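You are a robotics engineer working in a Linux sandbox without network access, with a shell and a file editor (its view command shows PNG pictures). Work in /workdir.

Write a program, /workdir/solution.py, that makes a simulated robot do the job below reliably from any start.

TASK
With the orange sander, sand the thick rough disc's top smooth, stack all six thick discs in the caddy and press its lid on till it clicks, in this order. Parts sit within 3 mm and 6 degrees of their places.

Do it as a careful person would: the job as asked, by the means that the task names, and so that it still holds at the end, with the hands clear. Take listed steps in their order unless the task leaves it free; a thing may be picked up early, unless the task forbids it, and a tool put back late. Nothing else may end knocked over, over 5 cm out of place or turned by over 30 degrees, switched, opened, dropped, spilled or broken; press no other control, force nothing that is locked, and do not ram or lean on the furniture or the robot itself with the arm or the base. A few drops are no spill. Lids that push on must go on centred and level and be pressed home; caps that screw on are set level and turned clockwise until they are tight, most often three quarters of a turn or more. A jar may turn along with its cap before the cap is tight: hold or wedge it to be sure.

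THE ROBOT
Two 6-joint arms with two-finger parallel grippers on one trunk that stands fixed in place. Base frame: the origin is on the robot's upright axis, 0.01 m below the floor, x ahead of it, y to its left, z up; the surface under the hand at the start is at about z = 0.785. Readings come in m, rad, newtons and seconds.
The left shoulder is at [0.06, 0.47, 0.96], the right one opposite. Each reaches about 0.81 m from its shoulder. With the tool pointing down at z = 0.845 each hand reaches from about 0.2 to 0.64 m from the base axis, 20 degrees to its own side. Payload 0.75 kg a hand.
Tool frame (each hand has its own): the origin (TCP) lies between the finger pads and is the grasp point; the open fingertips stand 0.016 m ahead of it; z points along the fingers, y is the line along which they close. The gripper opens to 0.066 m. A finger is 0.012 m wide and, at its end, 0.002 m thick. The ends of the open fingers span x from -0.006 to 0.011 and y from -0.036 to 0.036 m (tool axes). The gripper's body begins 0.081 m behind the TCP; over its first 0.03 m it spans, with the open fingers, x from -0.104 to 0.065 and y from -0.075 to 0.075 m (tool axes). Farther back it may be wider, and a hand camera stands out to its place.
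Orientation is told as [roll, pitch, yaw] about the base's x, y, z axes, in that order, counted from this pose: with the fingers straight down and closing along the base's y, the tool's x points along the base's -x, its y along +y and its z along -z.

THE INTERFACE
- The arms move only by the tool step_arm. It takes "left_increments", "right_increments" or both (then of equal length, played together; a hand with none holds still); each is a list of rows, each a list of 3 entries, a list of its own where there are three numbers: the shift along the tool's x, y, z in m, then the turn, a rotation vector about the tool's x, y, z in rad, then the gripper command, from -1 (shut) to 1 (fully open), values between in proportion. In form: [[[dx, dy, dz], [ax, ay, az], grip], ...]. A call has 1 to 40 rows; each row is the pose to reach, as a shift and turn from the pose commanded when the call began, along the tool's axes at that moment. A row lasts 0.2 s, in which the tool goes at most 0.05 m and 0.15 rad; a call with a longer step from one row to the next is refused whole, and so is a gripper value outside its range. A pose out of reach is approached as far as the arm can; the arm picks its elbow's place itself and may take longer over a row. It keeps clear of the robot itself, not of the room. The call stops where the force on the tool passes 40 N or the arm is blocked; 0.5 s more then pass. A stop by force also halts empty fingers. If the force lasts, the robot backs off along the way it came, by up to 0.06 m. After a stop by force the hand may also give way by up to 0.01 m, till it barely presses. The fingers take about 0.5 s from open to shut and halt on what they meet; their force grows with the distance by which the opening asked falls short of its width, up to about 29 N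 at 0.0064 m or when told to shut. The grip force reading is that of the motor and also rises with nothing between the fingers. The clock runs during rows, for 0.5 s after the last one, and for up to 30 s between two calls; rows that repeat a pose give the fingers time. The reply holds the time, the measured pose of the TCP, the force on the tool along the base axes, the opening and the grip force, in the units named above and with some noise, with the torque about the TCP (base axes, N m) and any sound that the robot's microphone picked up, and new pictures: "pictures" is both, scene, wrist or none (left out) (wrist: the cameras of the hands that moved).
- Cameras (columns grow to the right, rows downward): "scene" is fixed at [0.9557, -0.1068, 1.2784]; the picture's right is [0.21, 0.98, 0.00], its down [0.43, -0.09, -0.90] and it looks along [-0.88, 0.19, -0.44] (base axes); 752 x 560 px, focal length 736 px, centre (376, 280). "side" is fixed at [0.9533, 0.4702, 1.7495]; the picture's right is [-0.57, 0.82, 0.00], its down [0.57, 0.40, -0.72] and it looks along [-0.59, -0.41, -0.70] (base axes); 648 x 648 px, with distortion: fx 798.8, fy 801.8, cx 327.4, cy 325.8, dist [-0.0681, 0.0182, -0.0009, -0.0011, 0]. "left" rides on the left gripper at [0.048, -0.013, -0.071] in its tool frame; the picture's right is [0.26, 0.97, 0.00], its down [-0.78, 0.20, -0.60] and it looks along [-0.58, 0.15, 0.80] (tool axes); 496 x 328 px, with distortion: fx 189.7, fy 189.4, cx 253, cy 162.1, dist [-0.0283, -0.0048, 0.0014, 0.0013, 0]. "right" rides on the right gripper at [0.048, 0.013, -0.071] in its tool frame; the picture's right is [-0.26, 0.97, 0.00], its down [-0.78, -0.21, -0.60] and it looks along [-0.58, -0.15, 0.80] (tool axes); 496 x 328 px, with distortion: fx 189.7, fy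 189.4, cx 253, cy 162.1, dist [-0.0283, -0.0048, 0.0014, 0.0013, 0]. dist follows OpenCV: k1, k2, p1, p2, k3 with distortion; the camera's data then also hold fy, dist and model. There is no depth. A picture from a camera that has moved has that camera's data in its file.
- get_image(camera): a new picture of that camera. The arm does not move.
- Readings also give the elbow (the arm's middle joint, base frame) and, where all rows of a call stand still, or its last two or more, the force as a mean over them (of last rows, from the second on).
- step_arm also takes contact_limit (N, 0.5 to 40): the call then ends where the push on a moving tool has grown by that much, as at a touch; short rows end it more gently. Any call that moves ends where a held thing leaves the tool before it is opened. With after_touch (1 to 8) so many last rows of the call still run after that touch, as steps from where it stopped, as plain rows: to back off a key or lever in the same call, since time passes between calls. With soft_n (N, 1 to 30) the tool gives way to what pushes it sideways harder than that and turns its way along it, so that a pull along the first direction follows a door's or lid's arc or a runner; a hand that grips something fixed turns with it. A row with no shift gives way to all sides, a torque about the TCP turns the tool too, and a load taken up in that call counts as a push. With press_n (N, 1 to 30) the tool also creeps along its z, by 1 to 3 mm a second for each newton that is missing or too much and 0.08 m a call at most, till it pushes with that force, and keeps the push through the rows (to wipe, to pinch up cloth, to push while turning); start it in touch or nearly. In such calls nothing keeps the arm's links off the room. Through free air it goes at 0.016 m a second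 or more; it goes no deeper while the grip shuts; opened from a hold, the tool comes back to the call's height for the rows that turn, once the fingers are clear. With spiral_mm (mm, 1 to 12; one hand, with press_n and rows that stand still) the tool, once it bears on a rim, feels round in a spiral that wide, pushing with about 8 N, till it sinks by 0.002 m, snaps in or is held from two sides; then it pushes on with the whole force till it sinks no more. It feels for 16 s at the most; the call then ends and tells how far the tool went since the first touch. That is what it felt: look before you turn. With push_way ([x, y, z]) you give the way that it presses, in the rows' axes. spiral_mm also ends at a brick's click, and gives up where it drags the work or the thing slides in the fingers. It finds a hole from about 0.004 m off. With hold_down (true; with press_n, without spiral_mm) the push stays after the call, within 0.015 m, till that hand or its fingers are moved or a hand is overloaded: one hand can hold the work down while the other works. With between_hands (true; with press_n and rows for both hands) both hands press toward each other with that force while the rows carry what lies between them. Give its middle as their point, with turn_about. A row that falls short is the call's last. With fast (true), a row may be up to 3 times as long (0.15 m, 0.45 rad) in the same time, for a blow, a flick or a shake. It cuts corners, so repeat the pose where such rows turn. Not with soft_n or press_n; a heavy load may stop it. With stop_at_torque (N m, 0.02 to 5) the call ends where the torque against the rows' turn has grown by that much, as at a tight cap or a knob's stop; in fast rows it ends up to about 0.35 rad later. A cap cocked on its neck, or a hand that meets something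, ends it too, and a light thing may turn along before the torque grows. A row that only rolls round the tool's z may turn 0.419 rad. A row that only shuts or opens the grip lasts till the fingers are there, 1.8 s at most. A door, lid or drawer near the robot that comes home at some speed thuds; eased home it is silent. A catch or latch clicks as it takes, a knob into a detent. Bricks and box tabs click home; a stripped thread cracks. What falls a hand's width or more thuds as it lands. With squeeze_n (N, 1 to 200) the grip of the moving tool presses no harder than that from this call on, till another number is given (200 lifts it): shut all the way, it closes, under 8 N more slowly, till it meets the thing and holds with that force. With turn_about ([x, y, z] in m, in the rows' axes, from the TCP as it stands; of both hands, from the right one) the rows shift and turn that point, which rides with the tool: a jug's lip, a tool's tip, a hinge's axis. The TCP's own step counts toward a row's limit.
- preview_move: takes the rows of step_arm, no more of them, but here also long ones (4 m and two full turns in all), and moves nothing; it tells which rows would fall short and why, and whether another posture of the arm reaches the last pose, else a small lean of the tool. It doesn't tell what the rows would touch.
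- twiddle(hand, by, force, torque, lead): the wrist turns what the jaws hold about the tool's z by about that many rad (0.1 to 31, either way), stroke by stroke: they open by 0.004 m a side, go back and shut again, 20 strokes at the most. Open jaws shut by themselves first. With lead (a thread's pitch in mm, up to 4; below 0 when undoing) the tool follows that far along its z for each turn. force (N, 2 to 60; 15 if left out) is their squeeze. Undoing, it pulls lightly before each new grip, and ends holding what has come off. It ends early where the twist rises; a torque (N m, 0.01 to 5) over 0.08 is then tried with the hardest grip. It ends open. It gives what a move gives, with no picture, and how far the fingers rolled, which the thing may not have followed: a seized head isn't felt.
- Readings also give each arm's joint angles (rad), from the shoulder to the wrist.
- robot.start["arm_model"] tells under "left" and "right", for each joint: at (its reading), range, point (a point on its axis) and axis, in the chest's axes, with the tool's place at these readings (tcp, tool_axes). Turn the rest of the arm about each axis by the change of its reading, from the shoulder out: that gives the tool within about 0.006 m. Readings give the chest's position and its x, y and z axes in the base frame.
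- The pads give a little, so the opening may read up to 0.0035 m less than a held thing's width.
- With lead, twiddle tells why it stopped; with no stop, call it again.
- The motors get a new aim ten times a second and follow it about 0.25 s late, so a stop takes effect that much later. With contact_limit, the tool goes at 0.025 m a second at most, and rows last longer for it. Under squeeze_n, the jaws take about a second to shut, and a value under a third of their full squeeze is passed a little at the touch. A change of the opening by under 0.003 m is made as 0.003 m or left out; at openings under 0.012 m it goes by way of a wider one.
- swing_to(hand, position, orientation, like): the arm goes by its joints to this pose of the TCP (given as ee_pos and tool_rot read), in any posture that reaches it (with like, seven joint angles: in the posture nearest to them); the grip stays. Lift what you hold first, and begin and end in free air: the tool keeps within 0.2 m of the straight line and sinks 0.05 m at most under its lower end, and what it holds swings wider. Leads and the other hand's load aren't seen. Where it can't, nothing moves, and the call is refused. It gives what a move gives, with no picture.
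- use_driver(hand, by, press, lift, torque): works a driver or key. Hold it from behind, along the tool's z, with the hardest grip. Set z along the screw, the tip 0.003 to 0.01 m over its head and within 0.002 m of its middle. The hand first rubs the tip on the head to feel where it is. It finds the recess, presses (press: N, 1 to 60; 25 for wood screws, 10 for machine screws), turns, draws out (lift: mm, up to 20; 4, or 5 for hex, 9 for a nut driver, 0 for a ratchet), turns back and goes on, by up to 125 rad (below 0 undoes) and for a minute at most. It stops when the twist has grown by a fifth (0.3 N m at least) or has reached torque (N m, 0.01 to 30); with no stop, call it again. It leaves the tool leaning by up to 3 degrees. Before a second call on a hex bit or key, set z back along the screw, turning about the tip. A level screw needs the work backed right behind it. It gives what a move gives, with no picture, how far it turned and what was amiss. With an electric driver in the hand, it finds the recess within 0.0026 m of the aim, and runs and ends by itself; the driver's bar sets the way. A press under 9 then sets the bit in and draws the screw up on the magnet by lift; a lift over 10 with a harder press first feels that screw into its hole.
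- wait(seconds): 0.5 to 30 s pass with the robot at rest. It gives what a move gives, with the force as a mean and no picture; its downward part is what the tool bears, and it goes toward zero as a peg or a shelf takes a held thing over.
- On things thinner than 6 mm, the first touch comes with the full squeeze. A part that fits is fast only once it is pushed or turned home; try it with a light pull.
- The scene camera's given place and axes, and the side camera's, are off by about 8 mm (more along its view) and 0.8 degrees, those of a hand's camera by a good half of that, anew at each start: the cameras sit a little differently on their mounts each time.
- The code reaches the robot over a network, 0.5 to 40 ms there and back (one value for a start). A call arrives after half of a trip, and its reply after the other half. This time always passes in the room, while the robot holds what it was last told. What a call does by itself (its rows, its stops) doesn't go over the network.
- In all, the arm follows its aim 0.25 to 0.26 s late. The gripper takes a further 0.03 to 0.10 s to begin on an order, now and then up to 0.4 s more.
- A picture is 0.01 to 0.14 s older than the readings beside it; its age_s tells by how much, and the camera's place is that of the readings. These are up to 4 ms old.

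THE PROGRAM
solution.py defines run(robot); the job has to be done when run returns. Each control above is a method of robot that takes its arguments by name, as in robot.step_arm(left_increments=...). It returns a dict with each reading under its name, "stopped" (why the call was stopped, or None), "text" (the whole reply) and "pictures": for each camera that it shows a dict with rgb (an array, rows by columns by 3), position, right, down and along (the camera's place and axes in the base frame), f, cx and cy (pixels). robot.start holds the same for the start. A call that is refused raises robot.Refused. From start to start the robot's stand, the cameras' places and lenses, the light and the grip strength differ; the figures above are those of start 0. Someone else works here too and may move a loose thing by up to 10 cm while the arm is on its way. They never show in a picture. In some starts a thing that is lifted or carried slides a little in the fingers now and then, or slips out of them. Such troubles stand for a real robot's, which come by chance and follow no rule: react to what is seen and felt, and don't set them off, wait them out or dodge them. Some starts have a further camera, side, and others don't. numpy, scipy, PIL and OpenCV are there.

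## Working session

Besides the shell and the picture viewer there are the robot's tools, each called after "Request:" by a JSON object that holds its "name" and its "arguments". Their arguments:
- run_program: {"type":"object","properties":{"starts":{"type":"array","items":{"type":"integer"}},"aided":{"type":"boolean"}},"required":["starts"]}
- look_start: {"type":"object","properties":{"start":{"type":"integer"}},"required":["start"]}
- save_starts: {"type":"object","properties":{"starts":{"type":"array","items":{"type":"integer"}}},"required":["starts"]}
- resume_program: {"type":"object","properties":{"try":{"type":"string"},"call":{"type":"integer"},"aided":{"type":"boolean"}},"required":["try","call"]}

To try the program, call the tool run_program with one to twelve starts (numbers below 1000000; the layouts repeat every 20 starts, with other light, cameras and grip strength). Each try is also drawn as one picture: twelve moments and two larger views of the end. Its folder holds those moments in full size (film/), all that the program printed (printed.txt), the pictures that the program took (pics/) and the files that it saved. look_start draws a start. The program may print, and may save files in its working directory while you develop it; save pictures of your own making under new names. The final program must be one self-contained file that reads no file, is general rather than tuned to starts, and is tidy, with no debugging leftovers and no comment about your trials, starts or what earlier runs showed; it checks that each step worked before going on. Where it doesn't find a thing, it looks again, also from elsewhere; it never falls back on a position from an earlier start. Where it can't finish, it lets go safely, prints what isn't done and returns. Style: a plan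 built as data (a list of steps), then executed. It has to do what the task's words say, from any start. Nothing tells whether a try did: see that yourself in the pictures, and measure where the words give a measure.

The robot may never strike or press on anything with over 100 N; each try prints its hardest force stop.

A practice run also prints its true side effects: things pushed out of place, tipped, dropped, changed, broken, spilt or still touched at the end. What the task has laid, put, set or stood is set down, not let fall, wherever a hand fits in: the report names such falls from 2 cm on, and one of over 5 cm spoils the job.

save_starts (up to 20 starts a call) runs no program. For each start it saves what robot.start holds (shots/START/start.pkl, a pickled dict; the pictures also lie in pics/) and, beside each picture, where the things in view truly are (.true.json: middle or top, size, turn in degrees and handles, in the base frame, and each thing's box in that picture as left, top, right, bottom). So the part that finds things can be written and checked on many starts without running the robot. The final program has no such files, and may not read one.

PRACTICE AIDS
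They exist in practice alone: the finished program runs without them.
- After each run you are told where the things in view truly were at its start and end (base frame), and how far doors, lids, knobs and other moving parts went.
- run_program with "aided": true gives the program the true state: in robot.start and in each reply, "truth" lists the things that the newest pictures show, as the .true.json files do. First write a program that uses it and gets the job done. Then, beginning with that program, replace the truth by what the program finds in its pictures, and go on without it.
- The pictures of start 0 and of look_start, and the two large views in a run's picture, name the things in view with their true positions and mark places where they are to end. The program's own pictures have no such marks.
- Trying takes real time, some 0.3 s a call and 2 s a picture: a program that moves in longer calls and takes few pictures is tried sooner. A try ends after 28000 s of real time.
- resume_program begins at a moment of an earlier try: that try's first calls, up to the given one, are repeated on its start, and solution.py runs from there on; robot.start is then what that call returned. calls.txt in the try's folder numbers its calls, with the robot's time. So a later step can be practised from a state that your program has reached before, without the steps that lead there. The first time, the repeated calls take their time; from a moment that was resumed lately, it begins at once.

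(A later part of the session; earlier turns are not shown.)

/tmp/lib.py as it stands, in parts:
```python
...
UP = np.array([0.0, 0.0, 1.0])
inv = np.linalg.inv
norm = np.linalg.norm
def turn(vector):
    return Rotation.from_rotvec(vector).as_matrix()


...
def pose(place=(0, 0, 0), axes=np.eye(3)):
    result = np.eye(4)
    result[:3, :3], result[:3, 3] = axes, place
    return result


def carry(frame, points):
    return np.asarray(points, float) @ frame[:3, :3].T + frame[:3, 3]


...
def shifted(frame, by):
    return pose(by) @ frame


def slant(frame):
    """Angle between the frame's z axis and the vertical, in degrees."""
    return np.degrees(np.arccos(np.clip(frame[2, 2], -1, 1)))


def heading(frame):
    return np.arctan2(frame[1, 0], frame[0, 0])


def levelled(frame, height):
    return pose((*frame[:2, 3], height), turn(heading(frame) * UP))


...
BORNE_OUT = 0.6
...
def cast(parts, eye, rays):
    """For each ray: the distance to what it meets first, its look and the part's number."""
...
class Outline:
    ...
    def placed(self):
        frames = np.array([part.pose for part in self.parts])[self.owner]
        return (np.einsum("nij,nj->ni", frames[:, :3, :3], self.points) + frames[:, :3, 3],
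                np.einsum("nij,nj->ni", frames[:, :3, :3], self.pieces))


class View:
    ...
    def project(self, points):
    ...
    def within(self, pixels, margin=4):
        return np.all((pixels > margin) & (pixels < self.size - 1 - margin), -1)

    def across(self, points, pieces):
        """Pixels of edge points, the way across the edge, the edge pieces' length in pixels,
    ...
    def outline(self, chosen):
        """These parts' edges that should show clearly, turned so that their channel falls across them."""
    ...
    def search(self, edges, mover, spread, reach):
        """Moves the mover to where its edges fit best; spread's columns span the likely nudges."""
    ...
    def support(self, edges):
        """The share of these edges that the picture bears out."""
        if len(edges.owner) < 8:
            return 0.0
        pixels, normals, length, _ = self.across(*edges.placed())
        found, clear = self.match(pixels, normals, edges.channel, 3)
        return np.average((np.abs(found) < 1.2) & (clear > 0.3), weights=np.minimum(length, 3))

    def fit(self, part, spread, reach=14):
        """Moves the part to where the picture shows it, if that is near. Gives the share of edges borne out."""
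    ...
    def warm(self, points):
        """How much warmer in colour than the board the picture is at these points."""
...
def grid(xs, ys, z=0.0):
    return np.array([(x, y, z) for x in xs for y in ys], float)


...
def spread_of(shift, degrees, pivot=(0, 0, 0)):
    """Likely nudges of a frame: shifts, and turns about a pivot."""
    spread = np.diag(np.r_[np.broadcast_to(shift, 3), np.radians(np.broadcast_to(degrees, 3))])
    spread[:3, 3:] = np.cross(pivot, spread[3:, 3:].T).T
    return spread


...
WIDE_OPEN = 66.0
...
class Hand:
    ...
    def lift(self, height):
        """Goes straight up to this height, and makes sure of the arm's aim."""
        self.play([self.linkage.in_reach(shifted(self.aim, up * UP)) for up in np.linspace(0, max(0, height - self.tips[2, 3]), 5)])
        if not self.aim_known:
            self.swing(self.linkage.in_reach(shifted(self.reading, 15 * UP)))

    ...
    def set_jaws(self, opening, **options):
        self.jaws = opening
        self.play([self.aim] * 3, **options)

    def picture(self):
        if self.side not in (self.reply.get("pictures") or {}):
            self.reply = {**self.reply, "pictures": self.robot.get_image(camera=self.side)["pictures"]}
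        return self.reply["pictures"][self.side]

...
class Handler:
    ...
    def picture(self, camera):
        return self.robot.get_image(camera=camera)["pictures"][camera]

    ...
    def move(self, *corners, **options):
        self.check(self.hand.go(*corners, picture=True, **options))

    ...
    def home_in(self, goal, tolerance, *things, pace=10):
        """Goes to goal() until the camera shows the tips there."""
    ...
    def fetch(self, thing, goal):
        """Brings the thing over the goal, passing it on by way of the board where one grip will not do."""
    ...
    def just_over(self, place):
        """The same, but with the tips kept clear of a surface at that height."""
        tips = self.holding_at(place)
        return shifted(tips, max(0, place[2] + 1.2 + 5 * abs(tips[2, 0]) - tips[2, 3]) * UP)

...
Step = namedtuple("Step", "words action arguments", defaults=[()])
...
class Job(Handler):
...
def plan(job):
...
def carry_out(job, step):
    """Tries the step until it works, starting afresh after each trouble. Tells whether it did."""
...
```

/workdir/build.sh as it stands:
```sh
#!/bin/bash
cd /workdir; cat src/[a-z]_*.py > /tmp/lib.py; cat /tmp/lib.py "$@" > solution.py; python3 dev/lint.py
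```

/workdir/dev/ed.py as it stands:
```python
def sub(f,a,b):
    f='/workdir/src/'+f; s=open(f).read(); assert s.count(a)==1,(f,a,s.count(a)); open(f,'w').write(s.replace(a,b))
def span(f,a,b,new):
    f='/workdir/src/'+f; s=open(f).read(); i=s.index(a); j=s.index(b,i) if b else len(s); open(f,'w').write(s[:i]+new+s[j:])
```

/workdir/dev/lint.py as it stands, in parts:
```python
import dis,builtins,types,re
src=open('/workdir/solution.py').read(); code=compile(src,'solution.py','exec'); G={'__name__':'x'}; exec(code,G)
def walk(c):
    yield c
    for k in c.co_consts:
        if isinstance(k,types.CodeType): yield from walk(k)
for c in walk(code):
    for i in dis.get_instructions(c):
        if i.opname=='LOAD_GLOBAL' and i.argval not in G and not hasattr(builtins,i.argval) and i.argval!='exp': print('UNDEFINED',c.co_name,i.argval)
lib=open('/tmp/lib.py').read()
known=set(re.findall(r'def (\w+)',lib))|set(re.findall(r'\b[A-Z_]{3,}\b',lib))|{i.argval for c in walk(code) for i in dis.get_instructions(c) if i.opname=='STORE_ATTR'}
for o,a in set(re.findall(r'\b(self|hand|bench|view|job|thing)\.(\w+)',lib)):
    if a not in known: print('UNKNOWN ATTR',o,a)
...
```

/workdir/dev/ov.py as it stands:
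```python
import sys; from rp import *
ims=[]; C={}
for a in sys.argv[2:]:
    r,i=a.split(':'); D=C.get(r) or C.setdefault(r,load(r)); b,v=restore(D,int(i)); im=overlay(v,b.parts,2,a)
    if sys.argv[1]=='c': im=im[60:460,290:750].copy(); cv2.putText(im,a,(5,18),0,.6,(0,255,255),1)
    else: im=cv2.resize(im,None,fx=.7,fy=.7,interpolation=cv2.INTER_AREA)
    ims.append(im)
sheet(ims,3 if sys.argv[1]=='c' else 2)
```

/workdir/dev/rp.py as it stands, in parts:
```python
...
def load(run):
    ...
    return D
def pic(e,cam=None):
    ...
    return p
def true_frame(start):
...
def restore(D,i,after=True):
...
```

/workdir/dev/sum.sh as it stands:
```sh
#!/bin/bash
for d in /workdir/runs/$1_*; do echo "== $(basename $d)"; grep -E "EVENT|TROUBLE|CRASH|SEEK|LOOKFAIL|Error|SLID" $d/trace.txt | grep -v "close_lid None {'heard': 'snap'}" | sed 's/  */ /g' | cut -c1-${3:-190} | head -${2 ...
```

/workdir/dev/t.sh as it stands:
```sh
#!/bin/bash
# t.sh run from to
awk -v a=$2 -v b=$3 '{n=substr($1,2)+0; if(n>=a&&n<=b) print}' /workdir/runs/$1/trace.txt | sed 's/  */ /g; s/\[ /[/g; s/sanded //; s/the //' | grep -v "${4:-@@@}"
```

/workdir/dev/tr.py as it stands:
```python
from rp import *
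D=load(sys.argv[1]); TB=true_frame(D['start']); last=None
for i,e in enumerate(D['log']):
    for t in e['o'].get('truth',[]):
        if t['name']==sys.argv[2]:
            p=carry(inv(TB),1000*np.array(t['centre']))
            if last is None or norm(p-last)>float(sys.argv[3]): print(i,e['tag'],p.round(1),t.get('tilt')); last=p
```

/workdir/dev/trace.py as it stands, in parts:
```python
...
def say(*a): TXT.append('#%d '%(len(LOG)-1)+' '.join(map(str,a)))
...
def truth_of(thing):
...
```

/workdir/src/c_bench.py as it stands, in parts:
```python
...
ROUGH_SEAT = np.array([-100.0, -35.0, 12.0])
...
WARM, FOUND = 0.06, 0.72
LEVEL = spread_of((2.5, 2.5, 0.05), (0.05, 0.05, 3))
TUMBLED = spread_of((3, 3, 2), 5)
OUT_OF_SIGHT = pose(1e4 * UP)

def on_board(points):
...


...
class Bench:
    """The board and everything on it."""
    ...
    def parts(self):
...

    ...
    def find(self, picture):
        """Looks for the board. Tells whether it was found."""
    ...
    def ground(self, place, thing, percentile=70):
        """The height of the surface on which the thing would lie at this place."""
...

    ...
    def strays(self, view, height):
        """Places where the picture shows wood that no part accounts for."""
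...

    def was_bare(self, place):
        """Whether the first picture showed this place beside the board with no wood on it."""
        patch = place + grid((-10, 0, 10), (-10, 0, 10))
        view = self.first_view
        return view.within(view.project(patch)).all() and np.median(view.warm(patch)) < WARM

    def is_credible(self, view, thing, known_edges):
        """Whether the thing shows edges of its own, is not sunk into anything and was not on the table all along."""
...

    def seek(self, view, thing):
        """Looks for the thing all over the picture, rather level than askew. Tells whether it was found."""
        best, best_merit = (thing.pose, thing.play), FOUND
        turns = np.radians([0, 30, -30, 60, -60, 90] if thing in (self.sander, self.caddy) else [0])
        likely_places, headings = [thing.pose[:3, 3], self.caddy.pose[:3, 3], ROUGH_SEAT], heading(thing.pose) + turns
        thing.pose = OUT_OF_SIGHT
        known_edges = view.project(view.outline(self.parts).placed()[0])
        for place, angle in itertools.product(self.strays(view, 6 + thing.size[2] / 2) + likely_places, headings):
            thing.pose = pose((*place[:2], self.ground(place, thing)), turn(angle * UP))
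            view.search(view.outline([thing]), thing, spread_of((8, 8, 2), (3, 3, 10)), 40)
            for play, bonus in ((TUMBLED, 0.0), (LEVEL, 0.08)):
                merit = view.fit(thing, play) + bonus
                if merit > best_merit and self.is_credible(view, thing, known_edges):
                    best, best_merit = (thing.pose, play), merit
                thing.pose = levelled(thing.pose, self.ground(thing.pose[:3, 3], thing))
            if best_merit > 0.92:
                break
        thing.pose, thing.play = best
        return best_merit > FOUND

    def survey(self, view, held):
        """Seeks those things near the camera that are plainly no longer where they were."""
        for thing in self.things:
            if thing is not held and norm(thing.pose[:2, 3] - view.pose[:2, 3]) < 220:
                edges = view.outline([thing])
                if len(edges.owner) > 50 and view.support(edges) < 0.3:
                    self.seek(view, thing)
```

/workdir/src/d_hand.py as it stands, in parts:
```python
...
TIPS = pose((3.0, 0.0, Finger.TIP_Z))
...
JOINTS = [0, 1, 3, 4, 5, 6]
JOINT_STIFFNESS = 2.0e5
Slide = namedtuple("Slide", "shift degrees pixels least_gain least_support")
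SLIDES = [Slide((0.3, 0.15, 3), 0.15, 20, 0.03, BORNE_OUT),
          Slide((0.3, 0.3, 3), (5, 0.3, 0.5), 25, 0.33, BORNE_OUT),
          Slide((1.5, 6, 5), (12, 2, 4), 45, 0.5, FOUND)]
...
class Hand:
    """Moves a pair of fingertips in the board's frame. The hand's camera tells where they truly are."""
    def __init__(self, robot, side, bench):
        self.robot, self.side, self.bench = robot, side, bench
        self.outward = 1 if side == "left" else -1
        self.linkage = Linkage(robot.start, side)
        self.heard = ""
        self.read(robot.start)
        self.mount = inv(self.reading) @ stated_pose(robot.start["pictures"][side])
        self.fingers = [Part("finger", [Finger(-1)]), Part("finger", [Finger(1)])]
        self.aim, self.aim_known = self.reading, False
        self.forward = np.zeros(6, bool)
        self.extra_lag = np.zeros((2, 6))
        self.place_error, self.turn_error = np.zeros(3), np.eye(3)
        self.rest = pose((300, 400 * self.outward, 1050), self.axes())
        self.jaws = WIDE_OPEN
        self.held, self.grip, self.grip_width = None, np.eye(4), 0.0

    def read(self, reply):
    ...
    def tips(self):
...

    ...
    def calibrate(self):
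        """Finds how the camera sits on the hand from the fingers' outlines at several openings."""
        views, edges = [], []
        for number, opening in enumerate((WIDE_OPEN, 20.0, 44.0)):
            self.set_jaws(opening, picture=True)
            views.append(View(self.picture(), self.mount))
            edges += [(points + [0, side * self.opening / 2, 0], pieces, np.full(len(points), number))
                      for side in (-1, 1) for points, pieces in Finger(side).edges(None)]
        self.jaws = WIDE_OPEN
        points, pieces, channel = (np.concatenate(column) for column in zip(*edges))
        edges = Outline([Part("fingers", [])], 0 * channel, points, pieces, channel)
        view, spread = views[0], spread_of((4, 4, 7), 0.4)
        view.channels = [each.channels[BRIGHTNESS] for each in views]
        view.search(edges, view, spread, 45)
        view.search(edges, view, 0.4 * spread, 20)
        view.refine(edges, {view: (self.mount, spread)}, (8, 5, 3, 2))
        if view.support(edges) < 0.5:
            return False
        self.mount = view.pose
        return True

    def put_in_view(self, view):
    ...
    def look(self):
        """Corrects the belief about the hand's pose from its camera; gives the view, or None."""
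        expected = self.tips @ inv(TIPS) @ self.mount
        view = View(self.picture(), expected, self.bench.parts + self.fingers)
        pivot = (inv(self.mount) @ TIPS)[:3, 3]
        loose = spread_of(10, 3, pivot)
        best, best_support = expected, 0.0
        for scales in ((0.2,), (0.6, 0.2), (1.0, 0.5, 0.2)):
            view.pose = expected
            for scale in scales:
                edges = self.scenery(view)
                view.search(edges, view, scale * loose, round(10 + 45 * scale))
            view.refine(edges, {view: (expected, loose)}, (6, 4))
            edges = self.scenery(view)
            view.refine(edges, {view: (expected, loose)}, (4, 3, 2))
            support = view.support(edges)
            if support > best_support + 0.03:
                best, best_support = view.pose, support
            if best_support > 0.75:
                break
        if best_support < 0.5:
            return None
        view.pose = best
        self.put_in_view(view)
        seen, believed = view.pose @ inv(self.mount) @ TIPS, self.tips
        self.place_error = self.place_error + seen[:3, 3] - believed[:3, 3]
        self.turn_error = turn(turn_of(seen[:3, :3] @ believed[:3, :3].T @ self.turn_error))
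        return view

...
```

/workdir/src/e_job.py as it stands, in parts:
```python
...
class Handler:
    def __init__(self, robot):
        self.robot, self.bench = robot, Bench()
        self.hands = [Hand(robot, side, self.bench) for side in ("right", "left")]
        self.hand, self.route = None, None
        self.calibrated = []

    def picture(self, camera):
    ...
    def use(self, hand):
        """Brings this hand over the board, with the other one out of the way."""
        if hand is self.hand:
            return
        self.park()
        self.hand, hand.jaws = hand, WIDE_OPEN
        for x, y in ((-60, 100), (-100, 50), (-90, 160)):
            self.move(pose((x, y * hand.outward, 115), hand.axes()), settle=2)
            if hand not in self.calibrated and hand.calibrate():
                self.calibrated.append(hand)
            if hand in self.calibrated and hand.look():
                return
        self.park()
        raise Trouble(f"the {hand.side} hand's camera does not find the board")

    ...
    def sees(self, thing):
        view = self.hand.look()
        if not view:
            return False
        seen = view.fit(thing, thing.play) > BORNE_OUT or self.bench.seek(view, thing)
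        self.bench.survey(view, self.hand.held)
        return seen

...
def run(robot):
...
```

View /workdir/v/z.png

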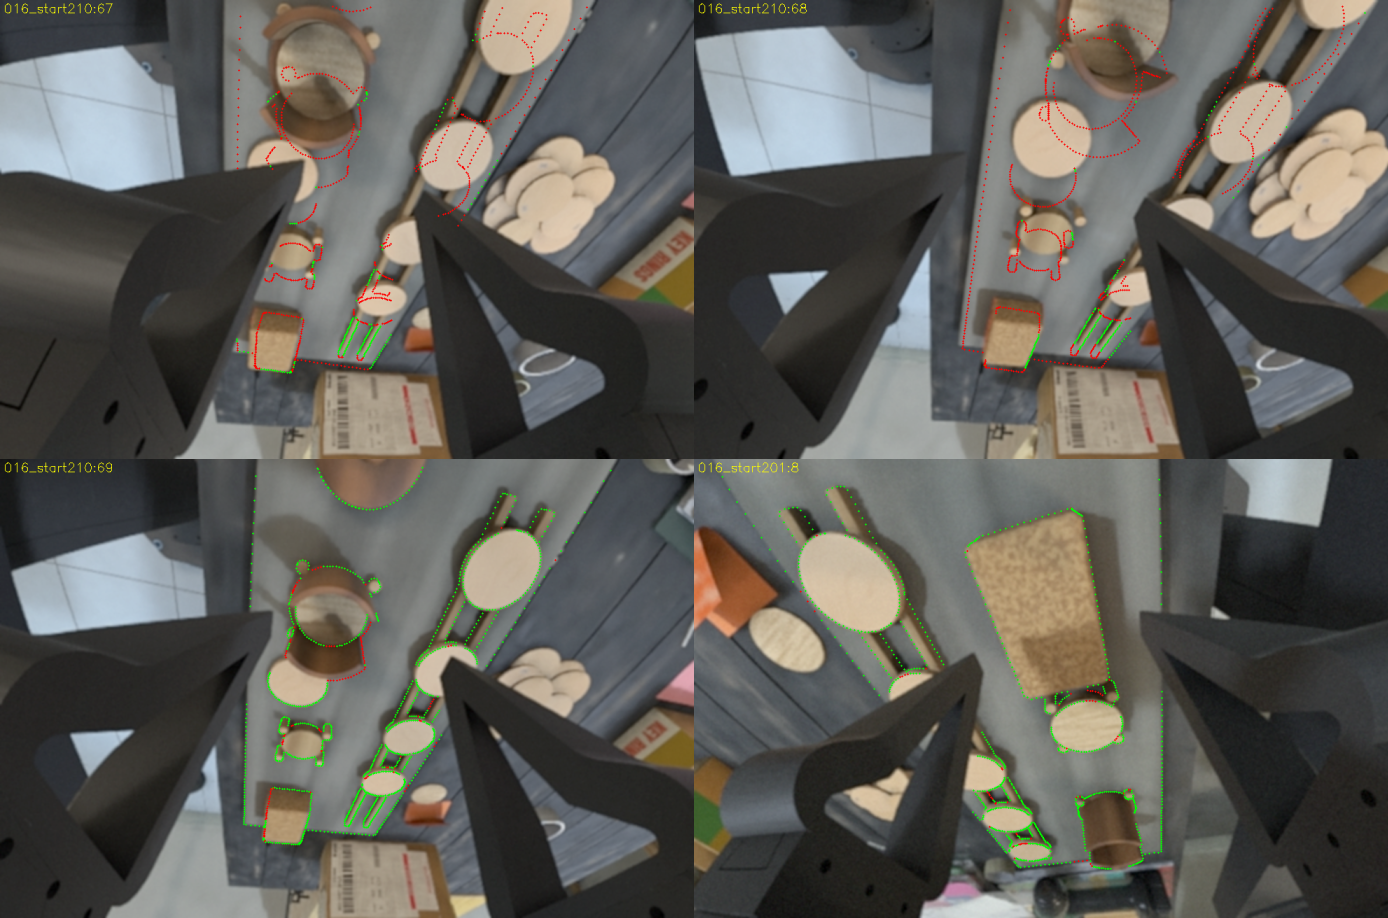

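```bash
cd /workdir/dev && cat > /tmp/e.py <<'EOF'
from ed import *
sub('d_hand.py','''        for scales in ((0.2,), (0.6, 0.2), (1.0, 0.5, 0.2)):
            view.pose = expected
''','''        for offset, scales in NEAR_SEARCHES + ([] if self.located else FAR_SEARCHES):
            view.pose = shifted(expected, offset)
''')
sub('d_hand.py','''        if best_support < 0.5:
            return None
        view.pose = best
''','''        if best_support < (0.5 if self.located else BORNE_OUT):
            return None
        view.pose, self.located = best, True
''')
sub('d_hand.py','''        self.place_error, self.turn_error = np.zeros(3), np.eye(3)
''','''        self.place_error, self.turn_error = np.zeros(3), np.eye(3)
        self.calibrated = self.located = False
''')
sub('d_hand.py','JOINT_STIFFNESS = 2.0e5\n','''JOINT_STIFFNESS = 2.0e5
NEAR_SEARCHES = [((0, 0, 0), scales) for scales in ((0.2,), (0.6, 0.2), (1.0, 0.5, 0.2))]
FAR_SEARCHES = [((x, y, z), (1.0, 0.5, 0.2)) for x in (0, -25, 25) for z in (-14, 14) for y in (-25, 25)]
''')
sub('d_hand.py','''        if view.support(edges) < 0.5:
            return False
        self.mount = view.pose
        return True
''','''        if view.support(edges) > 0.5:
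            self.mount, self.calibrated = view.pose, True
''')
sub('e_job.py','''            if hand not in self.calibrated and hand.calibrate():
                self.calibrated.append(hand)
            if hand in self.calibrated and hand.look():''','''            if not hand.calibrated:
                hand.calibrate()
            if hand.calibrated and hand.look():''')
sub('e_job.py','        self.calibrated = []\n','')
sub('c_bench.py','''            for play, bonus in ((TUMBLED, 0.0), (LEVEL, 0.08)):
                merit = view.fit(thing, play) + bonus
                if merit > best_merit and''','''            for play in (TUMBLED, LEVEL):
                merit = view.fit(thing, play)
                if play is TUMBLED and slant(thing.pose) < 6:
                    merit = min(merit, FOUND + 0.01 * merit)
                if merit > best_merit and''')
sub('c_bench.py','if best_merit > 0.92:','if best_merit > 0.85:')
sub('c_bench.py','[thing.pose[:3, 3], self.caddy.pose[:3, 3], ROUGH_SEAT], heading(thing.pose) + turns','[thing.pose[:3, 3], thing.seat, self.caddy.pose[:3, 3]], heading(thing.pose) + turns')
EOF
python3 - < /tmp/e.py; cd .. && ./build.sh dev/trace.py; cd dev; cat > lk.py <<'EOF'
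from rp import *
from multiprocessing import Pool
import time,types
def one(run):
    D=load(run); out=[]; rng=np.random.default_rng(len(D['log'])); done=set()
    for i,e in enumerate(D['log']):
        s=e.get('state')
        if not s or 'use' not in e['tag'] or s['side'] in done or (run.endswith('210') and i in(67,68)): continue
        done.add(s['side'])
        b,v=restore(D,i); b.frame=true_frame(D['start']); sup=v.support(v.outline(b.parts))
        for k in range(3):
            h=Hand(types.SimpleNamespace(start=D['start']),s['side'],b); h.read({**e['o'],'pictures':{s['side']:pic(e)}}); h.mount=s['mount']
            true=v.pose@inv(h.mount)@TIPS; d=rng.normal(size=3); d*=rng.uniform(25,50)/norm(d)
            h.place_error=true[:3,3]-h.tips[:3,3]+d; t=time.process_time()
            r=h.look(); out.append((run,i,sup,d.round(),bool(r),norm(h.tips[:3,3]-true[:3,3]),time.process_time()-t))
    return out
runs=[r.split('/')[-1] for a in sys.argv[1:] for r in sorted(glob.glob('/workdir/runs/%s*'%a))]
R=sum(Pool(2).map(one,runs),[])
print(len(R),'support',np.percentile([r[2] for r in R],[0,10,50]),'time',np.percentile([r[6] for r in R],[50,100]))
for r in R:
    if not r[4] or r[5]>2: print(*r)
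EOF
OMP_NUM_THREADS=1 python3 lk.py 016 015
```

```text
108 support [0.89 0.9  0.93] time [0.24 0.84]
016_start207 104 0.9294875460977354 [  3.  23. -18.] True 3.2348939460709416 0.22763127999999977
015_start119 6 0.9436582964204092 [ 2. 30. 14.] True 2.173821353670796 0.19612504000000186
```

```bash
cd /workdir/dev && cat > /tmp/e.py <<'EOF'
from ed import *
span('c_bench.py','    def seek(self','    def survey','''    def seek(self, view, thing):
        """Looks for the thing all over the picture. Tells whether it was found."""
        best, best_support = thing.pose, FOUND
        likely_places = [best[:3, 3], thing.seat, self.caddy.pose[:3, 3]]
        thing.pose = OUT_OF_SIGHT
        known_edges = view.project(view.outline(self.parts).placed()[0])
        places = self.strays(view, 6 + thing.size[2] / 2) + likely_places
        for attitude, place in itertools.product(TURNED if thing in (self.sander, self.caddy) else TIPPED, places):
            thing.pose = pose((*place[:2], self.ground(place, thing) + 20 * norm(attitude[:2])), turn(attitude))
            view.search(view.outline([thing]), thing, spread_of((8, 8, 2), (4, 4, 10)), 40)
            support = view.fit(thing, TUMBLED)
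            if support > best_support and self.is_credible(view, thing, known_edges):
                best, best_support = thing.pose, support
            if best_support > 0.85:
                break
        thing.pose = best
        if best_support > FOUND:
            self.settle(view, thing)
        return best_support > FOUND

    def settle(self, view, thing):
        """Takes a thing that seems nearly level to lie flat, if the picture allows that."""
        seen = thing.pose
        thing.pose, thing.play = levelled(seen, self.ground(seen[:3, 3], thing)), LEVEL
        if slant(seen) > 6 or view.fit(thing, LEVEL) < FOUND:
            thing.pose, thing.play = seen, TUMBLED

''')
sub('c_bench.py','OUT_OF_SIGHT = ','''TURNED = [angle * UP for angle in np.radians([0, 30, -30, 60, -60, 90])]
TIPPED = [0 * UP] + [turn(way * UP) @ [angle, 0, 0] for angle in (0.35, 0.7) for way in np.radians(range(0, 360, 45))]
OUT_OF_SIGHT = ''')
EOF
python3 - < /tmp/e.py; cat > e9.py <<'EOF'
def misplace(job,thing,place):
    place=np.array(place,float)
    def act():
        job.fetch(thing,place); hand=job.hand
        job.home_in(lambda: job.just_over(place+3*UP),1.5)
        job.move(job.just_over(place),pace=3,free=False)
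        hand.held=None; hand.set_jaws(WIDE_OPEN)
        hand.lift(85); hand.look()
        at=place+[10,-25,0]
        thing.pose,thing.play=pose((*at[:2],job.bench.ground(at,thing))),TUMBLED
        say('EVENT placed',thing.name,truth_of(thing))
    carry_out(job,Step('misplace',act))
def exp(robot):
    job=Job(robot); b=job.bench; steps=plan(job)
    odd={1:(b.sander,(-100,-88,18.5)),3:(b.rough,(-88,-27,15.5)),4:(b.sanded[4],(-28,-130,8.5)),5:(b.sanded[3],(-100,0,15.5)),
         6:(b.sanded[2],(0,45,14.5)),7:(b.sanded[1],(-94,93,48.5)),8:(b.sanded[0],(-44,118,7.5)),9:(b.lid,(-94,113,48.5))}
    for i,s in enumerate(steps):
        if i in odd: misplace(job,*odd[i])
        if not carry_out(job,s): print('FAILED',s.words); return
    print('ok')
EOF
cd .. && ./build.sh dev/trace.py dev/e9.py
```

```text
(no output)
```

Request:
{"name": "run_program", "arguments": {"starts": [206], "aided": true}}

```text
start 206: the program ran to its end; ended at 580 s after 312 calls; force stops 0; side effects: none; picture: runs/017_start206/film.png
truly, at the start (base frame, m): orange sander middle [0.301, -0.187, 0.808], turned -91.0 degrees; thick rough disc middle [0.303, -0.047, 0.807], turned -91.0 degrees; thick sanded disc middle [0.405, 0.147, 0.803], turned -91.0 degrees; thick sanded disc middle [0.404, 0.067, 0.803], turned -54.0 degrees; thick sanded disc middle [0.403, -0.013, 0.803], turned -17.0 degrees; thick sanded disc middle [0.402, -0.093, 0.803], turned 20.0 degrees; thick sanded disc middle [0.401, -0.173, 0.803], turned 57.0 degrees; caddy lid middle [0.305, 0.188, 0.806], turned -91.0 degrees; disc caddy middle [0.304, 0.093, 0.816], turned -91.0 degrees; sanding board middle [0.345, -0.013, 0.791], turned -91.0 degrees; wooden blank middle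 [0.494, -0.152, 0.776], turned -71.0 degrees; wooden blank middle [0.446, -0.343, 0.829], turned 9.0 degrees; cordless drill middle [0.354, 0.337, 0.814], turned -91.0 degrees; sanded wooden disc middle [0.495, 0.054, 0.783], turned -91.0 degrees; sanded wooden disc middle [0.489, 0.04, 0.776], turned -91.0 degrees; folded sandpaper middle [0.513, -0.2, 0.785], its own corners [[0.476, -0.181, 0.775], [0.478, -0.189, 0.806], [0.541, -0.177, 0.806], [0.539, -0.168, 0.775]], 53% lying open
truly, at the end (base frame, m): orange sander middle [0.297, -0.179, 0.808], turned -89.0 degrees; thick rough disc middle [0.289, 0.103, 0.8], turned -78.0 degrees; thick sanded disc middle [0.289, 0.102, 0.83], turned -7.0 degrees; thick sanded disc middle [0.289, 0.102, 0.824], turned -25.0 degrees; thick sanded disc middle [0.289, 0.102, 0.818], turned 0.0 degrees; thick sanded disc middle [0.29, 0.103, 0.812], turned 32.0 degrees; thick sanded disc middle [0.29, 0.103, 0.806], turned -14.0 degrees; caddy lid middle [0.289, 0.102, 0.848], turned 1.0 degrees; wooden key fob middle [0.413, -0.397, 0.839], turned -74.0 degrees; white tape strip middle [0.445, -0.374, 0.855], turned -23.0 degrees; drill battery middle [0.261, 0.369, 0.81], turned -91.0 degrees; narrow-taped wooden blank middle [0.449, -0.381, 0.852], turned -88.0 degrees; drill trigger middle [0.384, 0.365, 0.811], slid to -0.0 (shut 0.0, open 0.008); cordless drill middle [0.354, 0.337, 0.814], turned -91.0 degrees; wooden blank middle [0.455, -0.393, 0.846], turned -50.0 degrees; drill direction switch middle [0.397, 0.344, 0.815], slid to 0.003 (shut -0.003, open 0.003)
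truly, parts that move: drill trigger slides from 0 (shut) to 8 (open) mm: -0 at the start, -0 to -0 on the way, -0 at the end; drill direction switch slides from -3 (shut) to 3 (open) mm: 3 at the start, 3 to 3 on the way, 3 at the end; black cash book cover turns from 0 (shut) to 175 (open) degrees: -0 at the start, -0 to -0 on the way, -0 at the end; drill torque collar turns from 0 (shut) to 288 (open) degrees: 288 at the start, 288 to 288 on the way, 288 at the end
ok
```

```bash
cd /workdir && dev/sum.sh 017 50 150
```

```text
== 017_start206
#7 SEEK the sander True [ -85.7 -121.0 -0.6] slant 0 T[ -85.5 -123.1 0.5] t0 0.1s
#18 EVENT placed the sander T[-98.9 -92.2 10.5] t16
#19 SEEK the sander False [ -90.0 -113.0 -0.6] slant 0 T[-98.9 -92.2 10.5] t16 1.0s
#19 SEEK the sander False [ -90.0 -113.0 -0.6] slant 0 T[-98.9 -92.2 10.5] t16 1.1s
#19 SEEK the rough disc False [-100.0 -35.0 12.0] slant 0 T[-99.6 -35.2 13.0] t180 2.4s
#20 SEEK the sander False [ -90.0 -113.0 -0.6] slant 0 T[-98.9 -92.2 10.5] t16 0.9s
#21 SEEK the sander True [72.3 16.5 -7.1] slant 5 T[-98.9 -92.2 10.5] t16 1.1s
#21 SEEK the rough disc False [-100.0 -35.0 12.0] slant 0 T[-99.6 -35.2 13.0] t180 2.6s
#22 SEEK the sander False [72.3 16.5 -7.1] slant 5 T[-98.9 -92.2 10.5] t16 1.0s
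#22 SEEK the sander False [72.3 16.5 -7.1] slant 5 T[-98.9 -92.2 10.5] t16 1.0s
#23 SEEK the sander False [72.3 16.5 -7.1] slant 5 T[-98.9 -92.2 10.5] t16 0.9s
#23 SEEK the sander False [72.3 16.5 -7.1] slant 5 T[-98.9 -92.2 10.5] t16 1.0s
#24 SEEK the sander False [72.3 16.5 -7.1] slant 5 T[-98.9 -92.2 10.5] t16 1.0s
#24 SEEK the sander False [72.3 16.5 -7.1] slant 5 T[-98.9 -92.2 10.5] t16 1.0s
#25 SEEK the sander False [72.3 16.5 -7.1] slant 5 T[-98.9 -92.2 10.5] t16 1.0s
#25 SEEK the sander False [72.3 16.5 -7.1] slant 5 T[-98.9 -92.2 10.5] t16 0.9s
#26 SEEK the sander True [-116.4 -87.9 -0.9] slant 9 T[-98.9 -92.2 10.5] t16 0.2s
#27 SEEK the sander True [-99.8 -88.2 10.1] slant 11 T[-98.9 -92.2 10.5] t16 1.0s
#69 EVENT placed the rough disc T[-86.7 -27.1 15.0] t174
#76 SEEK the rough disc True [-86.8 -26.9 12.0] slant 0 T[-86.7 -27.1 15.0] t174 0.2s
#104 EVENT placed sanded disc 5 T[ -28.4 -131.4 6.0] t13
#105 SEEK sanded disc 5 True [ -27.5 -130.2 5.2] slant 12 T[ -28.4 -131.4 6.0] t13 0.1s
#141 EVENT placed sanded disc 4 T[-98.1 3.8 8.0] t19
#145 SEEK sanded disc 4 True [-97.9 4.1 7.2] slant 6 T[-98.1 3.8 8.0] t19 0.1s
#171 EVENT placed sanded disc 3 T[ 0.5 43.0 12.0] t10
#172 SEEK sanded disc 3 True [ 0.8 44.2 10.9] slant 5 T[ 0.5 43.0 12.0] t10 0.1s
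#178 SEEK sanded disc 2 True [-0.9 81.5 7.8] slant 0 T[-1.0 81.0 8.0] t0 0.2s
#198 EVENT placed sanded disc 2 T[-99.3 104.8 11.0] t0
#199 SEEK sanded disc 2 True [-90.1 97.1 39.4] slant 21 T[-91.2 97.9 41.0] t30 0.8s
#243 EVENT placed sanded disc 1 T[-57.6 125.3 4.0] t9
#244 SEEK sanded disc 1 True [-41.7 115.3 4.7] slant 9 T[-57.6 125.3 4.0] t9 0.1s
#282 EVENT placed the lid T[-111.5 117.6 46.5] t16
#283 SEEK the lid True [-93.5 110.6 43.8] slant 12 T[-111.5 117.6 46.5] t16 0.2s
```

```bash
cd /workdir/dev && ./t.sh 017_start206 200 212 | sed 's/stack.bring_to_caddy.fetch.//' | cut -c1-125; python3 tr.py 017_start206 'disc caddy' 3; python3 ov.py f 017_start206:21 017_start206:19 017_start206:202 017_start206:145
```

```text
#200 pick/approach/travel/move l tips [-89.8 97.8 66.5] corr [0.1 -0.2 -0.0] F [0.5 -1.1 1.9] op 66.0 
#200 fit disc 2 1.00 [-90.5 97.3 40.7] [-8.2 21.4 4.1] T[-91.2 97.9 41.0] t30
#201 pick/home_in/move l tips [-90.6 97.4 59.5] corr [0.1 0.1 -0.1] F [0.9 -0.5 1.2] op 66.0 
#201 fit disc 2 1.00 [-90.6 97.3 40.9] [-9.6 22.3 4.7] T[-91.2 97.9 41.0] t30
#202 pick/home_in/move l tips [-91.2 98.1 39.3] corr [-0.4 0.1 -0.0] F [0.1 -1.6 2.1] op 66.0 
#202 fit disc 2 0.99 [-90.7 97.5 41.1] [-13.2 24.5 6.3] T[-91.2 97.9 41.0] t30
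#203 pick/home_in/move l tips [-90.5 98.7 38.9] corr [-0.1 -0.3 0.3] F [1.1 -0.9 2.0] op 66.0 
#203 fit disc 2 0.97 [-90.7 97.6 41.3] [-14.3 25.7 6.8] T[-91.2 97.9 41.0] t30
#204 pick/home_in/move l tips [-92.1 99.6 37.3] corr [-0.0 0.0 -0.2] F [-0.1 1.3 0.4] op 66.0 
#204 fit disc 2 1.00 [-90.7 97.6 41.3] [-14.5 26.0 6.9] T[-91.2 97.9 41.0] t30
#205 pick l tips [-92.3 100.4 36.7] corr [-0.0 0.0 0.0] F [-0.4 0.9 1.2] op 48.3 
#205 fit disc 2 0.93 [-91.7 98.5 41.2] [-14.7 25.9 7.0] T[-92.2 98.9 41.0] t30
#206 set_down/carry_over/travel/move l tips [-116.9 39.2 50.8] corr [-0.2 -0.2 -2.2] F [-2.4 4.7 0.0] op 48.3 
#206 fit disc 2 0.80 [-115.8 36.5 54.4] [-9.2 14.2 7.9] T[-115.5 36.6 55.0] t16
#206 held [-115.6 36.5 54.7] slant 17 T[-115.5 36.6 55.0] t16 
#207 set_down/home_in/move l tips [-116.5 36.3 10.2] corr [0.1 -0.5 0.2] F [0.6 -1.4 1.2] op 48.3 
#207 fit disc 2 0.78 [-115.4 33.7 14.1] [-8.7 14.5 6.8] T[-115.4 34.6 14.0] t16
#207 held [-115.3 33.5 14.1] slant 17 T[-115.4 34.6 14.0] t16 
#208 set_down/home_in/move l tips [-116.1 36.6 9.3] corr [0.1 0.1 0.2] F [2.3 -5.8 -1.1] op 48.3 
#208 fit disc 2 0.80 [-114.9 34.0 13.2] [-9.1 14.7 7.1] T[-115.4 34.6 13.0] t17
#208 held [-114.9 33.9 13.2] slant 18 T[-115.4 34.6 13.0] t17 
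#209 set_down/home_in/move l tips [-115.8 36.7 9.2] corr [-0.1 -0.1 -0.1] F [0.9 0.1 1.4] op 48.3 
#209 fit disc 2 0.80 [-114.7 34.2 13.2] [-9.3 14.6 7.1] T[-115.4 34.6 13.0] t17
#209 held [-114.6 34.0 13.1] slant 18 T[-115.4 34.6 13.0] t17 
#212 set_down/let_go/rise/move l tips [-117.1 38.4 59.8] corr [-0.4 0.7 -0.3] F [0.4 0.2 -1.8] op 61.4 
#212 fit disc 2 1.00 [-115.4 34.7 -0.0] [-0.0 0.0 -0.0] T[-115.4 33.6 0.0] t0
0 find_board [-100.3  104.8   24. ] 0
241  [-105.3  105.7   25. ] 1
242  [-116.4  113.6   24. ] 0
```

View /workdir/v/z.png

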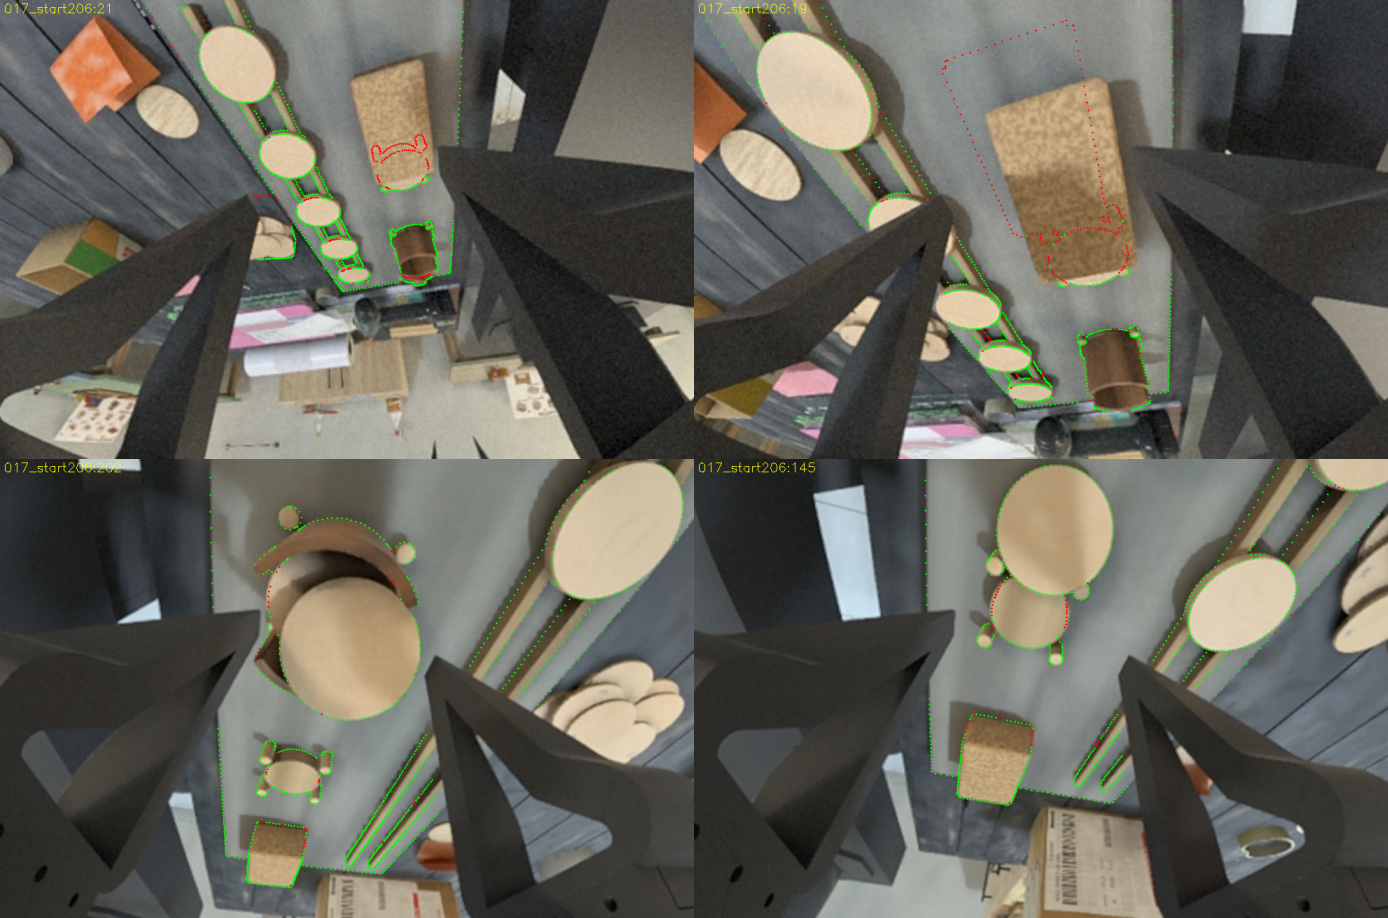

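```bash
cd /workdir/dev && cat > /tmp/e.py <<'EOF'
from ed import *
span('c_bench.py','    def was_bare','    def seek(self','''    def was_bare(self, points):
        """Whether the first picture showed no wood at these points."""
        view = self.first_view
        return view.within(view.project(points)).all() and np.mean(view.warm(points) > WARM) < 0.25

    def is_credible(self, view, thing, known_edges):
        """Whether the thing shows edges and colour of its own, is not sunk into anything, and is not
        some other piece of wood that has lain beside the board all along."""
        place, eye = thing.pose[:3, 3], view.pose[:3, 3]
        pixels, _, length, _ = view.across(*view.outline([thing]).placed())
        own_length = length[np.all(norm(pixels[:, None] - known_edges, axis=2) > 2.5, 1)].sum()
        inside = carry(thing.pose, grid(*[np.linspace(-0.3, 0.3, 5)] * 2, 0.5) * thing.size)
        shown = cast(view.parts, eye, inside - eye)[2] == view.parts.index(thing)
        return (own_length > 50 and shown.mean() > 0.4 and np.mean(view.warm(inside)[shown] > WARM / 2) > 0.8
                and place[2] > self.ground(place, thing, percentile=0) - 3
                and (on_board(place) or self.was_bare(inside)))

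''')
sub('c_bench.py','''        for attitude, place in itertools.product(TURNED if thing in (self.sander, self.caddy) else TIPPED, places):''',
'''        attitudes = {self.sander: TURNED + TIPPED, self.caddy: TURNED}.get(thing, TIPPED + STEEP)
        for attitude, place in itertools.product([0 * UP] + attitudes, places):''')
sub('c_bench.py','+ 20 * norm(attitude[:2])','+ 0.4 * thing.size[1] * norm(attitude[:2])')
span('c_bench.py','TURNED = ','OUT_OF_SIGHT','''TURNED = [angle * UP for angle in np.radians([30, -30, 60, -60, 90])]
TIPPED, STEEP = ([turn(way * UP) @ [angle, 0, 0] for way in np.radians(range(0, 360, 45))] for angle in (0.3, 0.65))
''')
sub('c_bench.py','def survey(self, view, held):','def survey(self, view, *known):')
sub('c_bench.py','if thing is not held and','if thing not in known and')
sub('e_job.py','self.bench.survey(view, self.hand.held)','self.bench.survey(view, self.hand.held, thing)')
EOF
python3 - < /tmp/e.py; cd ..; ./build.sh dev/trace.py; cd dev; python3 - <<'EOF'
from rp import *
D=load('017_start206'); b0=Bench(); b0.find(pic(D['log'][2]))
for i,n in ((19,'the sander'),(20,'the sander'),(21,'the sander'),(22,'the sander'),(23,'the sander'),(76,'the rough disc'),(105,'sanded disc 5'),(145,'sanded disc 4'),(172,'sanded disc 3'),(199,'sanded disc 2'),(244,'sanded disc 1'),(283,'the lid')):
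    b,v=restore(D,i,after=False); b.first_view=b0.first_view; t=[t for t in b.things if t.name==n][0]
    print(i,n,b.seek(v,t),t.pose[:3,3].round(1),round(slant(t.pose)))
EOF
python3 sk.py 016_start20 | sed 's/  */ /g'
```

```text
19 the sander True [-100.   -87.7   10.2] 14
20 the sander True [-98.6 -91.   14. ] 10
21 the sander True [-98.8 -85.4   8.4] 17
22 the sander False [72.3 16.5 -7.1] 5
23 the sander False [72.3 16.5 -7.1] 5
76 the rough disc True [-86.8 -26.9  12. ] 0
105 sanded disc 5 True [ -27.5 -130.2    5.2] 12
145 sanded disc 4 True [-97.9   4.1   7.2] 6
172 sanded disc 3 True [ 0.8 44.2 10.9] 5
199 sanded disc 2 True [-89.9  97.4  39.4] 19
244 sanded disc 1 True [-41.7 115.3   4.7] 9
283 the lid True [-93.4 110.9  44.8] 14
in caddy 36 bad 4 notfound 0
 016_start200 141 sanded disc 1 True [-0.19 4.57 5.3 ] False [-99.55 104.58 34.99]
 016_start201 54 the rough disc True [-1.17 -0.99 2.99] False [-99.22 105.51 5.03]
 016_start206 103 sanded disc 2 True [-0.15 2.84 3.79] False [-99.54 104.3 28.98]
 016_start207 128 sanded disc 1 True [-0.25 3.4 2.64] False [-101.25 104.9 34.99]
others 68 bad 2 notfound 0
 016_start201 7 the sander True [ 0.29 2.18 -2.63] True [ -94.47 -121.73 2.03]
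 016_start204 7 the sander True [ 2.18 2.13 -2.59] True [ -81.63 -118.18 1.99]
```

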